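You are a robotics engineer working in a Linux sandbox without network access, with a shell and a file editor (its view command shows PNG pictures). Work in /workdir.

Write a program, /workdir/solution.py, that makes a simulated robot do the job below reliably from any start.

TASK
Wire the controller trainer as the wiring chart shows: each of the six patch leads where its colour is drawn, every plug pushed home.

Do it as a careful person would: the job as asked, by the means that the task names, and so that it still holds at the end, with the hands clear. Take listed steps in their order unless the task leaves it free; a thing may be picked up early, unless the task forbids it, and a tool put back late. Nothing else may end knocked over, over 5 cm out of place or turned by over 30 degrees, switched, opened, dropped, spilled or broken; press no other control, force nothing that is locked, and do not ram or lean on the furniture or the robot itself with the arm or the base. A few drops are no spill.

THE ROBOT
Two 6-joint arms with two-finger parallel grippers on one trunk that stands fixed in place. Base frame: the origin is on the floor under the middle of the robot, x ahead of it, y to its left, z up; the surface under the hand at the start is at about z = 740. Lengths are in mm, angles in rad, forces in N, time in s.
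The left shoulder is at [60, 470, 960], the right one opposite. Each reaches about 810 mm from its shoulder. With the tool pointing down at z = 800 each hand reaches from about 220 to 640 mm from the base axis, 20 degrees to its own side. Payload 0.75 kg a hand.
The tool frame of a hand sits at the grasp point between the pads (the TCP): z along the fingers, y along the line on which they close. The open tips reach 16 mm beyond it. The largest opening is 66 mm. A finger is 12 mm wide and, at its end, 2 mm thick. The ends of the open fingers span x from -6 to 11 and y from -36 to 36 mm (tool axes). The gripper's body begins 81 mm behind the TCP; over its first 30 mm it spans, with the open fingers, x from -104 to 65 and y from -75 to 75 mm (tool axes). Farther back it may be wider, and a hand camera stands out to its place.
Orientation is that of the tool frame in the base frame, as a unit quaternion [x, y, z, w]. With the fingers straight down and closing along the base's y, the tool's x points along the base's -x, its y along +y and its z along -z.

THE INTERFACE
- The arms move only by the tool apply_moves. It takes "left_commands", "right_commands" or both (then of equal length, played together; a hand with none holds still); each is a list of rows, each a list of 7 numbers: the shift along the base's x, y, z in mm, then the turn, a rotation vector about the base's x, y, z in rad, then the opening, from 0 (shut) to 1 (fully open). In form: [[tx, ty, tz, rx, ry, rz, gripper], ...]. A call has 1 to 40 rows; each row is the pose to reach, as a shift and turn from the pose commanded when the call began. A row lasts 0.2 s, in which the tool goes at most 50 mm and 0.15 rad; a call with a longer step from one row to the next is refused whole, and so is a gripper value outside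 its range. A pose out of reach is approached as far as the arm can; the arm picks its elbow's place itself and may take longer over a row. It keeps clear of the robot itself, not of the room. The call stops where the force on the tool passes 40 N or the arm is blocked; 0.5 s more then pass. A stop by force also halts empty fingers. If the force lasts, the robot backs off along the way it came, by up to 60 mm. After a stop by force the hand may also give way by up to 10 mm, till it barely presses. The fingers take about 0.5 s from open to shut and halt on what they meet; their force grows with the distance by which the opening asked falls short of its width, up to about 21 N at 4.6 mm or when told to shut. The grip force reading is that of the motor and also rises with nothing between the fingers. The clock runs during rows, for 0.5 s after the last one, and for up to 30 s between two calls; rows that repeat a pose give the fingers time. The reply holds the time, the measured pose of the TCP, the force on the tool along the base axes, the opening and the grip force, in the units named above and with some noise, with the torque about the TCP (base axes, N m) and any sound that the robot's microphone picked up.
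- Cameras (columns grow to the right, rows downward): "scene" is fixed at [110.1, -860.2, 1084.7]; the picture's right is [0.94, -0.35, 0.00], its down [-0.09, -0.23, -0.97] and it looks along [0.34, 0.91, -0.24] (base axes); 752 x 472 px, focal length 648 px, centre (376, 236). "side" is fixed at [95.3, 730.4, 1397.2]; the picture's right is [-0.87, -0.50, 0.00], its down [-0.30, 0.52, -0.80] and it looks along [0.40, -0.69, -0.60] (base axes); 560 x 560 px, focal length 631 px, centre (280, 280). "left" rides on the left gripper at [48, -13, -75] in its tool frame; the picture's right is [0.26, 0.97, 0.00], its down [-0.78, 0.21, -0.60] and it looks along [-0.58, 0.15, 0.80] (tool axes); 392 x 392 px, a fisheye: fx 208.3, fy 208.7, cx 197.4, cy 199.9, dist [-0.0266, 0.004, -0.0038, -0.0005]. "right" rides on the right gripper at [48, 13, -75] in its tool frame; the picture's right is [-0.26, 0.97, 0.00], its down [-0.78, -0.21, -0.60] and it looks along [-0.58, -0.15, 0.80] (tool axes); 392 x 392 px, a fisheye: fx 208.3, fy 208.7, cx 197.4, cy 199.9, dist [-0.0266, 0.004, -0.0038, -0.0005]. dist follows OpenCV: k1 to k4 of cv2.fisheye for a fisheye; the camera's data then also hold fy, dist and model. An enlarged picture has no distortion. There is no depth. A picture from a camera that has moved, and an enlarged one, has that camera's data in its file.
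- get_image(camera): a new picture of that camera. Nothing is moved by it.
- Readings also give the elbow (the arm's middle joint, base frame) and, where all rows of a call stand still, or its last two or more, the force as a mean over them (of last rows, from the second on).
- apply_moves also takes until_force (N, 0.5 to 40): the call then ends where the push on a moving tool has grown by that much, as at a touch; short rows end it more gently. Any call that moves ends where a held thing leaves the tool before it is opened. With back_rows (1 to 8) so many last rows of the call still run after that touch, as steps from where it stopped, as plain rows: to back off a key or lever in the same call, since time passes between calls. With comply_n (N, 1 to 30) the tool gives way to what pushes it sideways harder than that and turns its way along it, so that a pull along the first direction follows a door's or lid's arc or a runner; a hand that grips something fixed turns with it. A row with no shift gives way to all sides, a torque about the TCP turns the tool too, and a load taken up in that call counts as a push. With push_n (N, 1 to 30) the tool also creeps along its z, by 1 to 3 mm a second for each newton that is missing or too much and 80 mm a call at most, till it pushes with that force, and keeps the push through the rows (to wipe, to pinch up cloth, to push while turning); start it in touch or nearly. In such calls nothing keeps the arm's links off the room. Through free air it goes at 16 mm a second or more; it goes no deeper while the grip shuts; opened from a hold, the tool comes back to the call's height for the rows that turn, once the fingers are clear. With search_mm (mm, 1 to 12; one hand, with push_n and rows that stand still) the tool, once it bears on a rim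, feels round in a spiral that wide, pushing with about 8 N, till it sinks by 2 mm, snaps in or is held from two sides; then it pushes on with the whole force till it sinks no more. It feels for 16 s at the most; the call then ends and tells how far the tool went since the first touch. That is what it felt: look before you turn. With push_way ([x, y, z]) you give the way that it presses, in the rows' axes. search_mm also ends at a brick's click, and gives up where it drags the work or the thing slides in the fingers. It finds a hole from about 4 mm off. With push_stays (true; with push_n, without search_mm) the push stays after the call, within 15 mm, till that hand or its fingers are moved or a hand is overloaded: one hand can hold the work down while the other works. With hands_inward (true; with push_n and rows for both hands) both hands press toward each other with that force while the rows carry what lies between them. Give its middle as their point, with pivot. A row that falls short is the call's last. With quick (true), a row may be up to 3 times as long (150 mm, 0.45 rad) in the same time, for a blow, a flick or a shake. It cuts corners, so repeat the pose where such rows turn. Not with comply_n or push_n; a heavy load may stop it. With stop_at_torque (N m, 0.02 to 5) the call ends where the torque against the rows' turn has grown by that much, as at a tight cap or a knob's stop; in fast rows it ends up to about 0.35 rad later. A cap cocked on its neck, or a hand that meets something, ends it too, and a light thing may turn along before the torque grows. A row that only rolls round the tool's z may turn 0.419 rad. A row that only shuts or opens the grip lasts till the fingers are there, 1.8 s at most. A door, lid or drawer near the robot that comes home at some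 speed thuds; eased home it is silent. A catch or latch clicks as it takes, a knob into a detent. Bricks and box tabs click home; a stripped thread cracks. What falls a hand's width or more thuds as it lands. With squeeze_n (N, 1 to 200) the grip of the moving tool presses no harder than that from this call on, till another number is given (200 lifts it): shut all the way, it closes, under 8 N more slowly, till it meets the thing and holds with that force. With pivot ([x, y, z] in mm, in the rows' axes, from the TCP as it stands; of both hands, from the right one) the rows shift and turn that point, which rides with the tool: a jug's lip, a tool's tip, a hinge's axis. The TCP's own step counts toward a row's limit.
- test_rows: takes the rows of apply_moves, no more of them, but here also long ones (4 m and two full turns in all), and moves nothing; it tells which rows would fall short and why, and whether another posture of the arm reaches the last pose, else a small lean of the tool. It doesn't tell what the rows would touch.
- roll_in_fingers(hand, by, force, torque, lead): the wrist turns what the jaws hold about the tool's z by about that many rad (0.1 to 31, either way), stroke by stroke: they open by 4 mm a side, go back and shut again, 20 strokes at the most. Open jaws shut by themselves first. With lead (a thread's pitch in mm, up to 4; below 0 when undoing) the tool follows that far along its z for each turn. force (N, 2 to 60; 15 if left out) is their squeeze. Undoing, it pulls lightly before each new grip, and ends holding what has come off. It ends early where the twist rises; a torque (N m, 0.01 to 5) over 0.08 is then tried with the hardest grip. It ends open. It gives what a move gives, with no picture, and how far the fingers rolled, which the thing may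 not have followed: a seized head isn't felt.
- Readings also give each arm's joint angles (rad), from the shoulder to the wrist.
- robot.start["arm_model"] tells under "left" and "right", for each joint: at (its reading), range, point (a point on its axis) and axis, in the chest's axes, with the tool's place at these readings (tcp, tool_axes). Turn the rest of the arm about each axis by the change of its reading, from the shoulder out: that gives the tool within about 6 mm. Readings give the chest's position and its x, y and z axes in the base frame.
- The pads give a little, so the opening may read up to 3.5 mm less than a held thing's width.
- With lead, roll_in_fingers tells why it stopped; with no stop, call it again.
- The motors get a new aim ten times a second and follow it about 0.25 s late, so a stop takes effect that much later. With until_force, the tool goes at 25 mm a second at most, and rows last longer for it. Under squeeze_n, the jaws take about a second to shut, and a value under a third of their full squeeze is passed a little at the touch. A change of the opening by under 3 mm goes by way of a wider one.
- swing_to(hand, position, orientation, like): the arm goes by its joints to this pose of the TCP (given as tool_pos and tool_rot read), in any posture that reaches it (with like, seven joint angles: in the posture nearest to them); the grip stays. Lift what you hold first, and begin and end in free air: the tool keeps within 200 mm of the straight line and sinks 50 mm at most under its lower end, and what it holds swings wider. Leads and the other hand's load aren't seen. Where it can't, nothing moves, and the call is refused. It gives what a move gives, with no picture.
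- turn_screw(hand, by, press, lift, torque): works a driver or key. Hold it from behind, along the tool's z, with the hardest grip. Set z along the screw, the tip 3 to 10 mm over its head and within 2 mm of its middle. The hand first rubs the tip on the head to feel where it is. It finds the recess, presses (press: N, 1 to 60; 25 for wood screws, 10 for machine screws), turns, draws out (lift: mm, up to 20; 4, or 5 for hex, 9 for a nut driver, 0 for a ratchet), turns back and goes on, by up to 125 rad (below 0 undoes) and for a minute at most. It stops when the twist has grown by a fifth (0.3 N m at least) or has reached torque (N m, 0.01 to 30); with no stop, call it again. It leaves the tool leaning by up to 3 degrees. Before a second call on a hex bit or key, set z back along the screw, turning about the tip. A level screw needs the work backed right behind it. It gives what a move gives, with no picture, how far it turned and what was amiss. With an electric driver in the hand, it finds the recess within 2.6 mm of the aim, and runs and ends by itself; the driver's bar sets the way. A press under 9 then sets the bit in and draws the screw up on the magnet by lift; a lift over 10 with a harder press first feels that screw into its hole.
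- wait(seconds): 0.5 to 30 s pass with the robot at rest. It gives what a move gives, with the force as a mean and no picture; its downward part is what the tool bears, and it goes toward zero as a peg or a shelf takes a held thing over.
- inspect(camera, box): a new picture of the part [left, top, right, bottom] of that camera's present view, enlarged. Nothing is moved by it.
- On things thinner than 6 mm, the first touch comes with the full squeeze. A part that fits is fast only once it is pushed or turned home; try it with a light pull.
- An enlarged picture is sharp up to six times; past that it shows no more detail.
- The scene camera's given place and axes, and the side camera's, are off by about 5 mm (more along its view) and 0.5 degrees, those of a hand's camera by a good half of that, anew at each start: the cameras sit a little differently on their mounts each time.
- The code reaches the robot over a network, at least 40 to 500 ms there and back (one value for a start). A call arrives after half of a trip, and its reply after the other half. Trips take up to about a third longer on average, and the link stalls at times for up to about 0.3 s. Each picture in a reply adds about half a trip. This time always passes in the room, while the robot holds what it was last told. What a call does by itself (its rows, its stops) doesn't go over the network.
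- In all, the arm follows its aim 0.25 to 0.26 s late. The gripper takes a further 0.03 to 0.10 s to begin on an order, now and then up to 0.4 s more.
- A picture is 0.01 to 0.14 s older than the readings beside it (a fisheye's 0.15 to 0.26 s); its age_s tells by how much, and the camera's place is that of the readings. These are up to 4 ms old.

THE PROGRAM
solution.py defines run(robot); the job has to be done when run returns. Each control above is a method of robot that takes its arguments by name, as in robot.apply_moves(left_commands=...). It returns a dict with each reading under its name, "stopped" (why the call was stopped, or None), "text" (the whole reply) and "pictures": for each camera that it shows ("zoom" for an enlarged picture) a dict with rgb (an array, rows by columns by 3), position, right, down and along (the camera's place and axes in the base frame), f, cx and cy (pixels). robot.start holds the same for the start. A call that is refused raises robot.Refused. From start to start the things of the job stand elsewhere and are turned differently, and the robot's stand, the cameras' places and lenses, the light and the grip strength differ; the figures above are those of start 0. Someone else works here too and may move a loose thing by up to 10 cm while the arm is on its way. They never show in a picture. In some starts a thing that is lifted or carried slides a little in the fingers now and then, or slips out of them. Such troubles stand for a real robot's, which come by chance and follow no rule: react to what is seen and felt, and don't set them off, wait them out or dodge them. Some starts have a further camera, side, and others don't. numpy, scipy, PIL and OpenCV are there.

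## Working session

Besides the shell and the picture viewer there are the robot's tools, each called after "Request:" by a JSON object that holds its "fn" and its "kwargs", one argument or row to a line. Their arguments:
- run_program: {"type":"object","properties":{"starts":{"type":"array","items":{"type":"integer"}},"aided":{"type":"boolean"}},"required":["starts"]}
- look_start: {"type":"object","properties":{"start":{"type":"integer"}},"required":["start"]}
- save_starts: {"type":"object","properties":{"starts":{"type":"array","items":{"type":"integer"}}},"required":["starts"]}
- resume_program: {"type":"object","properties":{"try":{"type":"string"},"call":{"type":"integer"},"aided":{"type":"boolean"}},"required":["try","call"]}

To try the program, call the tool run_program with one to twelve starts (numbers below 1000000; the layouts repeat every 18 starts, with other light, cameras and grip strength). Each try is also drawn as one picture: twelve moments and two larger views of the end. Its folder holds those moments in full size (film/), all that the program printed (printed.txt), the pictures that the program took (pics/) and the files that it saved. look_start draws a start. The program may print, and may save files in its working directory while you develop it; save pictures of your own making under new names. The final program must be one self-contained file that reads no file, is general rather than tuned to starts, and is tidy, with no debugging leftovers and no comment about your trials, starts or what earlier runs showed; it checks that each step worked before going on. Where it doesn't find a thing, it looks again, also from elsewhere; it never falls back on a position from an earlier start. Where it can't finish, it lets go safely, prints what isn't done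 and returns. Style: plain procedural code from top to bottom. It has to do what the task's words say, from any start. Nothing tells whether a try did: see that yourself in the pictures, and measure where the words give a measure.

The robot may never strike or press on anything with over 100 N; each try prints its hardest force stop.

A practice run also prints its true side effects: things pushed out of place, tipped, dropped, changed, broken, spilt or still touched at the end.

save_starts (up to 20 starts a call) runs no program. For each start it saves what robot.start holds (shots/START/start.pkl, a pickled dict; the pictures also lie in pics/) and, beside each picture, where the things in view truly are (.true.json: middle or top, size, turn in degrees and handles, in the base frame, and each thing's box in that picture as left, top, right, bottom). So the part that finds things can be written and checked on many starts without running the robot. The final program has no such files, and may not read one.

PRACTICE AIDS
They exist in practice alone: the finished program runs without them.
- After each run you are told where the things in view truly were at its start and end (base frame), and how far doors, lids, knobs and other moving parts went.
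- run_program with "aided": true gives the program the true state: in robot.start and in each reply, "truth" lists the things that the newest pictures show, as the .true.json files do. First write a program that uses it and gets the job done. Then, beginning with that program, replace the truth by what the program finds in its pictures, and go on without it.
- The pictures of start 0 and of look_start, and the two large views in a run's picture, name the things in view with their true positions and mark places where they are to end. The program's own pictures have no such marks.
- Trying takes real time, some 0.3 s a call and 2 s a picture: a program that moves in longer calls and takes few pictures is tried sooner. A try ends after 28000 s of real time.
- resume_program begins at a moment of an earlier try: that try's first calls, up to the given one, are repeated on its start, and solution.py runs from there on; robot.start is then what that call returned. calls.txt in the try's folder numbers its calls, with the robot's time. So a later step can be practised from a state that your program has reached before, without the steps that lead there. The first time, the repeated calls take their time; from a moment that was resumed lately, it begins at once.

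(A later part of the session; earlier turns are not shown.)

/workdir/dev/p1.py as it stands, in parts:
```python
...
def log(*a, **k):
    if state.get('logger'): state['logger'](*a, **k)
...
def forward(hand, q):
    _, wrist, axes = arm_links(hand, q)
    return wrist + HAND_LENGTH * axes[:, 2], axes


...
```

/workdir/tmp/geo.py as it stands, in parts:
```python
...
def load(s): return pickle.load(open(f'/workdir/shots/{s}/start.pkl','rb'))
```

```bash
cd /workdir/dev; cat > t6.py <<'E'
import re,glob,sys,numpy as np,collections
rows=[]
for f in sorted(glob.glob(f'/workdir/runs/{sys.argv[1]}_start*/log.txt')):
    st=f.split('_start')[1].split('/')[0]; col=None; prev=None
    for l in open(f):
        m=re.match(r'\[(\d+) (\d+)s(?: #(\d+))?\] (\w+|=====)(.*)',l)
        if not m: continue
        n,t,k,w,rest=m.groups()
        if w=='plan': col=rest.split()[0]
        if w=='held':
            v=list(map(float,re.findall(r'-?\d+\.?\d*',rest))); rows.append((st,k,col,prev,v))
        prev=w
for c in ('red','blue','yellow','black','white','green'):
  for first in (True,False):
    v=np.array([r[4][:7] for r in rows if r[2]==c and (r[3]=='grip')==first])
    print(c,first,len(v),np.percentile(v[:,1],[0,5,10,25,50,90]).round(2),'kept',np.percentile(v[:,0],[5,25,50]).round(2),'tip',v[:,2:].mean(0).round(1),v[:,2:].std(0).round(1))
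print([(r[0],r[1],r[2],r[3],r[4][:2]) for r in rows if max(r[4][:2])<.62])
E
python t6.py 016; cat mont.py cases.py v12.py fake.py
```

```text
red True 25 [0.44 0.67 0.73 0.85 0.95 1.  ] kept [0.44 0.53 0.6 ] tip [29.2 -0.4 31.7 54.1 -0.2] [1.8 0.8 3.2 4.2 1.1]
red False 67 [0.45 0.58 0.62 0.7  0.78 0.93] kept [0.5  0.66 0.74] tip [29.2 -0.2 31.5 54.1 -0.1] [1.9 1.  3.6 4.3 1.3]
blue True 24 [0.7  0.79 0.82 0.87 0.99 1.  ] kept [0.54 0.69 0.8 ] tip [29.  -0.4 31.  53.3 -0.3] [2.1 0.7 2.8 3.8 1.1]
blue False 51 [0.56 0.67 0.69 0.75 0.83 0.94] kept [0.64 0.69 0.77] tip [28.9 -0.4 31.1 53.2 -0.3] [2.1 0.7 2.7 3.8 1.1]
yellow True 28 [0.72 0.75 0.8  0.85 0.98 1.  ] kept [0.49 0.63 0.82] tip [29.3 -0.3 31.1 54.3 -0.1] [1.7 0.7 3.  4.  1.1]
yellow False 67 [0.49 0.62 0.69 0.75 0.84 0.98] kept [0.46 0.68 0.79] tip [28.7 -0.3 31.3 53.9 -0.1] [2.3 0.7 2.8 3.9 1.1]
black True 25 [0.82 0.85 0.86 0.88 1.   1.  ] kept [0.37 0.64 0.73] tip [29.  -0.2 30.1 55.   0.1] [2.1 0.9 3.3 4.7 1.1]
black False 64 [0.51 0.59 0.66 0.72 0.83 0.97] kept [0.53 0.67 0.8 ] tip [28.6 -0.5 30.5 53.9 -0.1] [2.3 1.  3.2 4.9 1.2]
white True 24 [0.71 0.83 0.84 0.88 0.92 1.  ] kept [0.33 0.59 0.8 ] tip [29.1  0.1 31.  54.   0.5] [1.7 0.7 3.  4.2 0.8]
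white False 49 [0.57 0.68 0.69 0.77 0.8  0.94] kept [0.59 0.7  0.77] tip [29.1  0.1 31.  53.9  0.5] [1.8 0.6 3.  4.1 0.8]
green True 24 [0.35 0.78 0.83 0.9  0.97 1.  ] kept [0.49 0.64 0.76] tip [29.9 -0.1 30.4 54.8  0.3] [2.1 0.7 2.7 4.5 0.8]
green False 57 [0.47 0.54 0.63 0.72 0.84 0.97] kept [0.44 0.7  0.8 ] tip [29.9 -0.1 30.3 55.   0.3] [2.1 0.7 2.8 4.7 0.8]
[('1', '144', 'red', 'push', [0.43, 0.45]), ('11', '77', 'blue', 'push', [0.49, 0.56]), ('2', '155', 'red', 'grip', [0.42, 0.44]), ('2', '157', 'red', 'socket', [0.53, 0.58]), ('2', '159', 'red', 'socket', [0.45, 0.57]), ('2', '161', 'red', 'push', [0.46, 0.6]), ('2', '162', 'red', 'held', [0.49, 0.53]), ('2', '164', 'red', 'socket', [0.59, 0.58]), ('4', '159', 'green', 'grip', [0.19, 0.35]), ('4', '161', 'green', 'socket', [0.4, 0.47]), ('4', '163', 'green', 'socket', [0.44, 0.48]), ('4', '165', 'green', 'push', [0.38, 0.47]), ('5', '57', 'black', 'push', [0.45, 0.51]), ('5', '58', 'black', 'held', [0.33, 0.52]), ('5', '60', 'black', 'socket', [0.57, 0.59]), ('5', '62', 'black', 'socket', [0.53, 0.52]), ('8', '11', 'yellow', 'push', [0.35, 0.49]), ('8', '42', 'yellow', 'push', [0.45, 0.51]), ('8', '164', 'white', 'push', [0.52, 0.57]), ('8', '200', 'red', 'push', [0.6, 0.59]), ('8', '229', 'green', 'push', [0.49, 0.55])]
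import cv2,glob,numpy as np,pickle,sys
from p3 import *
ims=[]
for a in sys.argv[2:]:
    s,k=a.split(':'); run=f'/workdir/runs/{sys.argv[1]}_start{s}'
    if k.isdigit():
        view,plug,panel=pickle.load(open(f'{run}/dbg/{int(k):03d}.pkl','rb')); im=view['rgb'][...,::-1].copy(); P=[]
        if plug is not None: P=plug_outline(*plug,view['place'],57)[0][::2]
        if panel is not None: P=np.vstack([panel[0]+around(q,9)@panel[1].T for q in SOCKETS])
        for p in (project(view,P) if len(P) else []): cv2.circle(im,tuple(np.clip(p,-999,999).astype(int)),1,(255,0,255),-1)
    else:
        im=cv2.imread(sorted(glob.glob(f'{run}/dbg/shot*{k}*'))[-1]); h,w=im.shape[:2]; im=cv2.resize(im,(392,int(392*h/w)),interpolation=cv2.INTER_AREA)[:392]; im=np.vstack([im,np.zeros((392-len(im),392,3),np.uint8)])
    cv2.putText(im,a,(3,14),0,.5,(0,255,255),1); ims.append(im)
while len(ims)%4 and len(ims)>4: ims.append(ims[0]*0)
cv2.imwrite('/workdir/tmp/a.png',np.vstack([np.hstack(ims[i:i+4]) for i in range(0,len(ims),4)]))
import pickle,glob,re,os,numpy as np
import p1
def cases(run,kind):
    """yields (start,k,call,text,view,plug,panel,truth) with p1.state set to the snapshot before"""
    for d in sorted(glob.glob(f'/workdir/runs/{run}')):
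        if not os.path.exists(d+'/log.txt'): continue
        log=pickle.load(open(d+'/calls.pkl','rb'))[1] if os.path.exists(d+'/calls.pkl') else []
        snaps=sorted(int(f.split('state_')[1][:-4]) for f in glob.glob(d+'/state_*.pkl')); cur=None
        for l in open(d+'/log.txt'):
            m=re.match(r'\[(\d+) (\d+)s #(\d+)\] (\w+)(.*)',l)
            if not m or m.group(4)!=kind: continue
            n,k=int(m.group(1)),int(m.group(3)); s=max([x for x in snaps if x<=n],default=snaps[0])
            if s!=cur: p1.state.update(pickle.load(open(f'{d}/state_{s}.pkl','rb'))); p1.state['note']=[]; cur=s
            view,plug,panel=pickle.load(open(f'{d}/dbg/{k:03d}.pkl','rb'))
            truth=log[n-1][2].get('truth',[]) if log else []
            yield int(d.split('_start')[1]),k,n,m.group(5),view,plug,panel,truth
import p6,sys,glob
from p6 import *
from v3 import truth
import pickle,time
np.set_printoptions(precision=0,suppress=True,linewidth=170)
W={'red': [0, 6], 'blue': [1, 9], 'yellow': [2, 8], 'black': [3, 7], 'white': [4, 11], 'green': [5, 10]}
out=[]
p6.find_plugs=lambda c,n: state['loose'][c]
def pick(h,p,g): out.append(f'{h[0]}{np.degrees(g[0]):.0f}'+('' if g[1] else 'F')+(f'r{g.roll}' if g.roll else '')+(f'k{g.skew}' if g.skew else '')+(f's{g.shift}' if g.shift else '')+'P'*pinches(p,*grasp_pose(p,g))); pin=about_y(g[0])[:,2]; return PAD+35*pin,pin
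def lay(h,held,p,g):
    out[-1]+=f'>{((body(p)-state["panel"][0])@state["panel"][1])[:2].round().astype(int).tolist()}@{np.degrees(heading(p[1])):.0f}'.replace(' ',''); state['tried'].append(p); return p
def plug(h,held,s):
    c,b=best_bearing(h,s,held); out[-1]+=f'={s}({c:.1f}@{np.degrees(b):.0f})'; return True,held
p6.pick=pick; p6.lay_down=lay; p6.plug_in=plug; p6.withdraw=lambda h:None; p6.check_trainer=lambda o:True
class R:
    def __getattr__(s,n): return lambda *a,**k:None
for s in map(int,sys.argv[1:]):
    views,st=pickle.load(open(f'/workdir/runs/012_start{s}/views.pkl','rb')); state.update(st); state.update(note=[],seated={},cables=np.zeros((1,3)),stirred=False,robot=R(),reading={'time_s':0},wood={})
    m,a=locate_chart(views[5]); state['chart']=(m+a@CHART_MIDDLE,a,CHART_HALF); state['loose']={}
    for v in views:
        if v['axes'][2,2]<-.6:
            d=rays(v,np.array([196.,196])); note_cables(v,v['place']+d*(744-v['place'][2])/d[2],190)
    for t in truth(s):
        pin=about_z(np.radians(t['yaw']+90))[:,0]; state['loose'].setdefault(t['name'].split()[0],[]).append((np.array(t['centre'])+28.5*pin,pin))
    state['loose']['white']=[(p[0]+[20,-100,0],p[1]) for p in state['loose']['red']]
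    t=time.time(); print('start',s,st['panel'][0],round(np.degrees(heading(st['panel'][1][:,0]))),len(state['cables']))
    for c in ('yellow','black','blue','white','red','green'):
        out.clear(); wire(c,W[c]); state['cables']=state['cables'][state['cables'][:,2]!=list(COLOURS).index(c)]
        print('  ',c,' '.join(out),'' if all(x in state['seated'] for x in W[c]) else 'FAIL')
    print('  ',round(time.time()-t),'s')
# kinematic stand-in for checking the planner without the simulator
import sys,pickle,time
from p2 import *
np.set_printoptions(precision=2,suppress=True,linewidth=170)
class Fake:
    def __init__(s,start):
        s.start=start; s.q={h:np.delete(start[h+'_joint angles'],2) for h in SIDE}; s.rows=0
    def read(s):
        r=dict(stopped=None,text='',time_s=s.rows*.2)
        for h in SIDE:
            p,a=forward(h,s.q[h]); r.update({h+'_tool_pos':p,h+'_tool_rot':Rotation.from_matrix(a).as_quat(),h+'_joint angles':np.insert(s.q[h],2,0),h+'_gripper_width':66})
        return r
    def apply_moves(s,**kw):
        for h in SIDE:
            if h+'_commands' in kw:
                p,a=forward(h,s.q[h])
                for row in kw[h+'_commands']: s.q[h]=inverse(h,p+row[:3],turn(row[3:6])@a,s.q[h]); s.rows+=1
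        return s.read()
if __name__=='__main__':
  for st in (0,13,5,4):
    r=Fake(pickle.load(open(f'/workdir/shots/{st}/start.pkl','rb'))); begin(r); m=pickle.load(open('/workdir/tmp/trainers.pkl','rb'))[st][0]; m[2]=790; state['panel']=(m,np.eye(3))
    for h in SIDE:
        t=time.time(); park(OTHER[h]); visited=[]
        for distance, slants in ((300, (0, 0.25)), (250, (0.5,)), (260, (0, 0.25, 0.5)), (230, (0.75,)), (280, (0.25, 0.5)), (240, (0.5, 0.75))):
            options = view_poses(h, m, distance, slants)
            if not options: print('none'); continue
            visited.append(max(options, key=lambda q: min([np.abs(q - v).sum() for v in visited], default=0)))
            n=r.rows; print(st,h,len(options),visited[-1],travel(h,visited[-1],900),r.rows-n,state.pop('note',''),round(time.time()-t,2))
        print([len(view_poses(h,m+[x,SIDE[h]*y,-44],300)) for x,y in ((-130,0),(-70,250),(70,250),(70,430),(-70,430))],len(view_poses(h,m+[200,0,60],330,(0.9,1.05))))
```

View /workdir/start0/pics/000_scene.png

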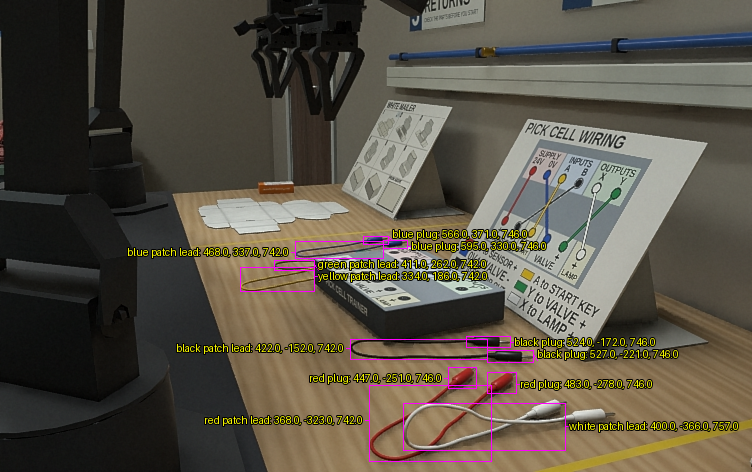

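```bash
cd /workdir; ls shots; python - <<'E'
import cv2,glob,numpy as np
ims=[]
for s in range(18):
    f=glob.glob(f'shots/{s}/pics/*scene.png')
    if f: im=cv2.resize(cv2.imread(f[0]),(470,295),interpolation=cv2.INTER_AREA); cv2.putText(im,str(s),(5,20),0,.7,(0,255,255),2); ims.append(im)
while len(ims)%4: ims.append(ims[0]*0)
cv2.imwrite('tmp/a.png',np.vstack([np.hstack(ims[i:i+4]) for i in range(0,len(ims),4)]))
E
```

```text
0
1
10
11
12
13
14
15
16
17
2
3
4
5
6
7
8
9
```

View /workdir/tmp/a.png

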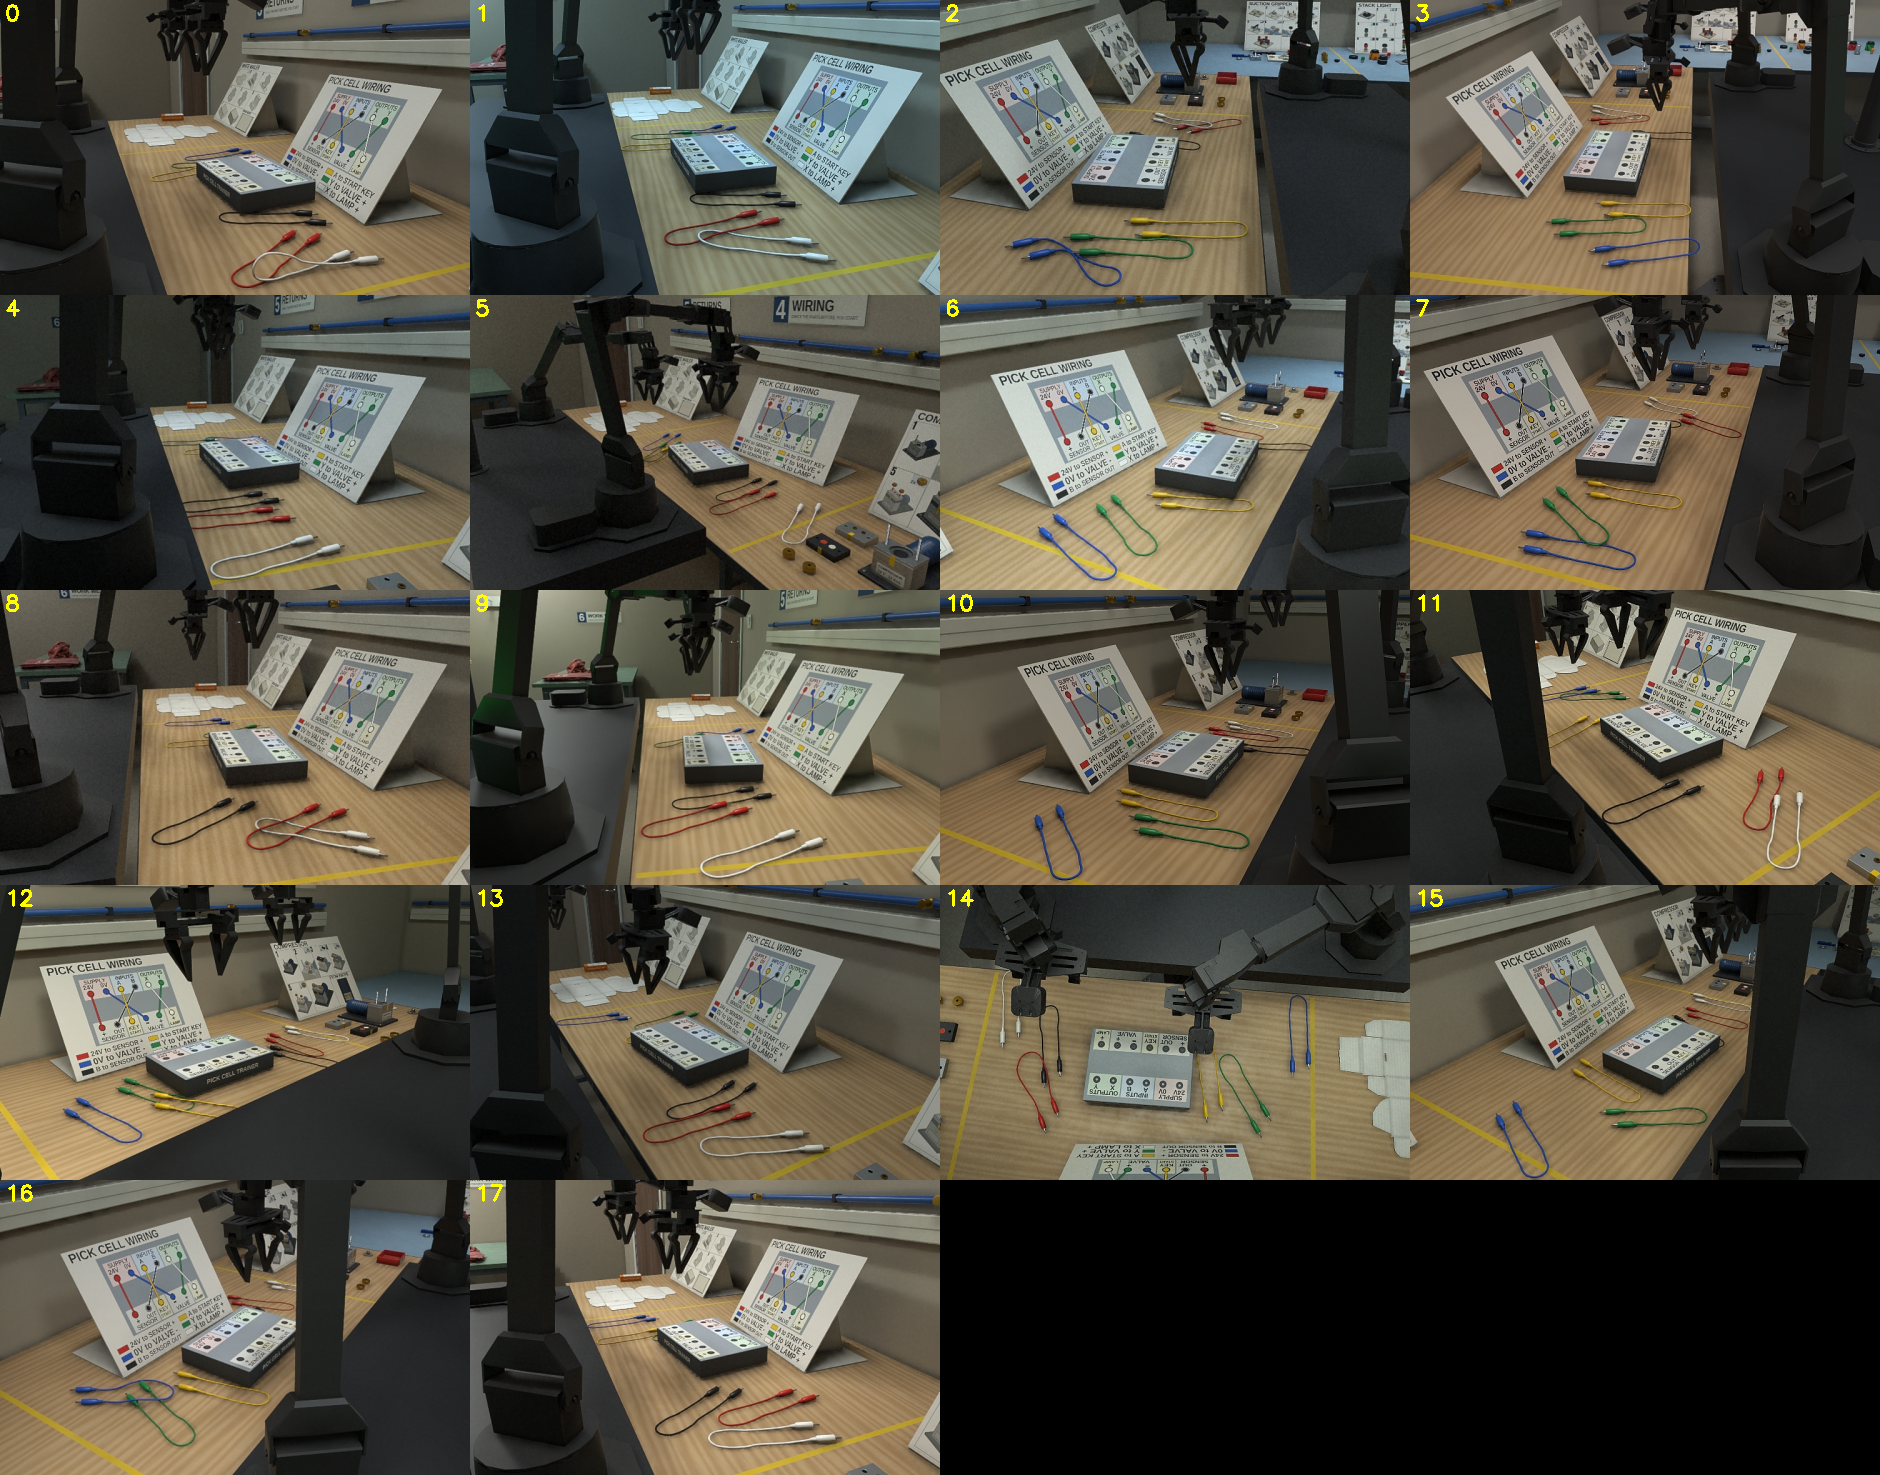

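```bash
cd /workdir/dev; mkdir -p bak16; cp p?.py bak16/; cat > t7.py <<'E'
# reconstruct the joint-path fallbacks of a run: start and end joints
import pickle,glob,re,sys,numpy as np
from p1 import *
np.set_printoptions(precision=2,suppress=True,linewidth=220)
out=[]
for d in sorted(glob.glob(f'/workdir/runs/{sys.argv[1]}_start*')):
    log=pickle.load(open(d+'/calls.pkl','rb'))[1]; last=0
    snaps=sorted(int(f.split('state_')[1][:-4]) for f in glob.glob(d+'/state_*.pkl'))
    for l in open(d+'/log.txt'):
        m=re.match(r'\[(\d+) (\d+)s(?: #(\d+))?\] (\w+|=====)(.*)',l)
        if not m: continue
        n=int(m.group(1))
        if 'joint path' in l and n>snaps[0]:
            s=max(x for x in snaps if x<=last)
            calls=[i for i in range(last,n) if log[i][0]=='apply_moves']
            big=[i for i in calls if len(list(log[i][1].values())[0])>=33]
            if big:
                i=big[0]; h=list(log[i][1])[0].split('_')[0]
                j=i
                while len(list(log[j][1].values())[0])==40 and log[j+1][0]=='apply_moves': j+=1
                prev=[k for k in range(i) if 'left_tool_pos' in log[k][2]][-1]
                q0,q1=(np.delete(log[k][2][h+'_joint angles'],2) for k in (prev,j))
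                out.append((d,s,h,q0,q1,log[i][2][h+'_gripper_width']))
                print(d[-2:],n,m.group(4),h[0],round(log[i][2][h+'_gripper_width']),q0,q1,forward(h,q0)[0].round(),forward(h,q1)[0].round())
        last=n
pickle.dump(out,open('/workdir/tmp/jp.pkl','wb'))
E
python t7.py 016 | cut -c1-200
```

```text
t0 573 confirm l 20 [ 0.09 -0.27  1.96 -0.03  1.49  0.07] [ 1.25  0.69  1.71 -1.4   0.54 -1.65] [ 328.  454. 1028.] [329. -12. 795.]
t1 553 confirm r 23 [1.04 0.1  1.85 0.19 0.83 2.34] [ 0.07 -0.25  1.95 -0.02  1.5   0.06] [260. -76. 959.] [ 328. -454. 1028.]
t1 618 confirm l 26 [0.42 0.14 1.8  0.36 1.35 0.94] [0.7  0.18 2.59 2.28 0.33 0.47] [356. 262. 954.] [281. 218. 807.]
t1 732 confirm r 22 [ 0.07 -0.26  1.95 -0.02  1.5   0.06] [ 1.28  0.73  1.41 -0.46  0.61 -2.65] [ 328. -454. 1029.] [276.  70. 808.]
12 228 confirm r 26 [0.12 0.02 1.95 0.3  0.79 2.18] [ 0.5   0.21  2.52 -2.23  0.29 -0.57] [ 470. -378.  961.] [ 387. -343.  804.]
14 227 confirm r 26 [0.1  0.32 1.55 0.47 1.35 1.04] [ 0.51  0.22  2.46 -2.14  0.2  -0.76] [ 478. -339.  961.] [ 395. -323.  807.]
14 447 confirm r 26 [-0.32 -0.04  2.01  0.46  1.24  0.96] [ 0.58  0.14  2.58 -1.19  0.61 -0.81] [ 389. -491.  964.] [ 328. -420.  808.]
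14 458 socket r 11 [ 0.44 -0.28  2.4  -0.78  0.84 -1.54] [ 0.29  0.65  1.4   0.97  1.23 -1.92] [ 365. -440.  947.] [ 499. -175.  898.]
14 480 confirm r 20 [ 0.62  0.33  1.52 -0.01  1.71 -0.31] [0.2  0.23 2.57 1.75 0.62 0.09] [ 353. -261.  960.] [ 331. -298.  809.]
14 563 plan r 23 [ 1.17  0.11  1.85 -0.36  0.95 -2.31] [ 0.09 -0.26  1.97  0.01  1.44  0.1 ] [ 276. -107.  953.] [ 336. -444. 1025.]
14 838 confirm l 23 [ 0.77 -0.19  2.16 -0.03  1.15  2.51] [0.53 0.04 1.95 0.24 1.51 0.34] [267. 279. 950.] [275. 290. 955.]
14 845 confirm l 23 [0.35 0.34 1.52 0.27 0.98 2.04] [0.63 0.06 2.39 0.17 0.7  2.68] [519. 256. 955.] [263. 295. 826.]
14 854 laid l 11 [ 0.64 -0.26  2.24  0.17  1.09  2.77] [ 0.64  0.21  2.32 -0.01  0.6   2.02] [260. 286. 949.] [296. 294. 795.]
14 869 confirm l 26 [0.31 0.4  1.43 0.29 1.01 2.  ] [-0.07  0.16  2.7   1.37  0.72  0.41] [544. 264. 952.] [275. 356. 808.]
14 879 laid l 11 [ 0.13 -0.34  2.51  0.9   0.92  1.33] [0.26 0.57 1.92 0.58 1.18 0.57] [292. 316. 944.] [342. 290. 788.]
14 986 laid l 11 [ 0.17 -0.28  2.43  0.76  1.19  1.09] [0.33 0.37 2.35 0.95 0.85 0.56] [250. 307. 946.] [265. 269. 789.]
14 1043 confirm r 23 [1.04 0.13 1.82 0.48 1.21 1.16] [ 0.06 -0.28  1.98  0.05  1.42  0.04] [177. -97. 958.] [ 335. -445. 1026.]
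14 1055 confirm r 26 [ 0.06 -0.27  2.    0.03  1.4   0.07] [0.93 0.27 2.12 0.14 0.49 2.79] [ 337. -447. 1017.] [ 285. -146.  821.]
14 1080 STOPPED r 22 [ 1.38  0.57  1.69 -1.23  0.84  1.9 ] [ 1.12  0.47  1.76 -0.9   0.94  1.45] [294.   8. 865.] [ 373. -113.  866.]
t3 280 confirm l 26 [-0.03  0.13  1.78  0.38  1.5   0.54] [ 0.69  0.2   2.5  -1.29  0.67 -0.81] [393. 404. 969.] [355. 380. 815.]
t3 292 socket l 11 [ 0.6  -0.2   2.33 -0.78  0.88 -1.56] [ 0.43  0.68  1.35  1.04  0.99 -1.74] [372. 387. 948.] [516. 104. 898.]
t3 583 tracked r 23 [0.54 0.35 2.13 2.82 0.01 0.57] [0.74 0.77 0.61 0.36 1.4  2.19] [ 461. -227.  831.] [ 466.   -4. 1013.]
t4 212 confirm l 23 [ 0.07 -0.25  1.95  0.01  1.49  0.07] [ 1.22  0.84  1.24 -0.43  0.61 -2.68] [ 330.  450. 1027.] [320. -91. 796.]
t4 473 confirm l 26 [ 0.07 -0.25  1.97  0.01  1.47  0.07] [ 1.29  0.89  1.05 -0.39  0.99  1.02] [ 331.  451. 1023.] [289. -84. 812.]
t4 520 confirm l 26 [ 0.03 -0.26  1.95  0.03  1.49  0.02] [ 1.25  0.96  1.   -0.26  0.63 -2.73] [ 330.  455. 1030.] [ 300. -149.  803.]
t4 569 confirm l 20 [ 0.09 -0.25  1.96 -0.01  1.48  0.08] [ 1.29  0.77  1.25 -0.33  1.1  -0.15] [ 331.  449. 1026.] [262. -22. 811.]
t4 629 confirm l 26 [ 0.62  0.08  1.89 -0.43  1.37 -1.35] [ 0.52  0.11  2.62 -2.45  0.3  -0.41] [373. 346. 957.] [367. 339. 820.]
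t4 640 laid l 11 [ 0.53 -0.31  2.46 -0.57  0.41 -2.34] [0.55 0.32 2.44 1.44 0.67 0.64] [369. 338. 944.] [259. 204. 797.]
t4 649 confirm l 23 [ 0.47 -0.19  2.34  0.84  0.96  1.36] [ 0.67 -0.03  2.03  0.47  1.2   1.13] [261. 231. 947.] [260. 206. 955.]
t4 734 tracked r 23 [ 1.4   0.55  1.52 -1.2   1.15  1.93] [ 0.04 -0.29  1.96  0.07  1.46  0.06] [313.   5. 945.] [ 332. -445. 1035.]
t5 165 confirm r 26 [0.05 0.41 1.4  0.38 1.11 1.66] [ 0.29  0.44  2.17 -2.56  0.23 -0.54] [ 567. -378.  957.] [ 511. -364.  796.]
t5 178 socket r 11 [ 0.26  0.19  1.9  -0.35  0.31 -2.79] [ 0.34  0.66  1.29  0.8   1.22 -1.79] [ 562. -360.  953.] [ 511. -168.  902.]
t5 216 tracked r 23 [ 0.78 -0.21  2.4  -1.04  0.59 -1.69] [ 0.75  0.27  1.48 -0.24  1.01 -2.91] [ 371. -299.  951.] [ 457. -151.  999.]
t5 224 confirm r 26 [ 0.75  0.21  1.72 -0.43  1.44 -1.34] [ 0.64  0.07  2.61 -2.16  0.22 -0.74] [ 383. -284.  960.] [ 340. -308.  822.]
t5 236 socket r 11 [ 0.63 -0.27  2.41 -0.56  0.43 -2.43] [ 0.32  0.64  1.41  0.95  1.12 -1.92] [ 366. -302.  949.] [ 507. -165.  891.]
t5 403 confirm l 23 [ 1.17  0.78  0.72 -0.31  1.41 -2.48] [ 0.06 -0.27  1.99  0.03  1.49  0.05] [348. -57. 969.] [ 321.  448. 1021.]
t5 569 confirm r 20 [ 0.66 -0.02  2.01  0.46  1.03  1.42] [ 0.79  0.16  2.49 -1.43  0.55 -0.5 ] [ 298. -189.  959.] [ 356. -319.  825.]
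t7 229 tracked r 23 [0.84 0.29 2.16 2.1  0.02 1.21] [0.78 0.52 1.17 0.44 0.95 2.08] [ 366. -124.  847.] [438.  -3. 999.]
t7 771 confirm r 26 [ 0.05 -0.25  1.96  0.06  1.48  0.13] [ 1.18  0.67  1.51 -0.53  1.23 -0.96] [ 330. -444. 1023.] [ 317. -102.  813.]
t9 582 confirm l 20 [ 0.12 -0.26  1.96 -0.08  1.47  0.12] [ 1.3   0.78  1.22 -0.39  1.15  0.07] [ 333.  452. 1028.] [269. -22. 819.]
t9 620 tracked l 23 [ 1.29  0.77  1.16 -0.34  1.23 -3.06] [ 1.12  0.59  0.94 -0.42  1.3  -2.5 ] [268. -27. 842.] [ 383.  -14. 1013.]
t9 757 confirm l 23 [ 0.57 -0.15  2.3   0.79  0.9   1.45] [ 0.71 -0.02  2.01  0.41  1.18  1.18] [260. 209. 942.] [262. 201. 952.]
t9 827 STOPPED r 20 [ 0.05 -0.26  1.97  0.02  1.45  0.14] [ 1.19  0.74  1.25 -0.44  0.75  0.24] [ 332. -451. 1023.] [339.  68. 848.]
t9 844 STOPPED r 30 [ 0.07 -0.26  1.94  0.01  1.5   0.16] [ 1.17  0.77  1.18 -0.31  0.81  0.35] [ 330. -450. 1033.] [336.  73. 845.]
```

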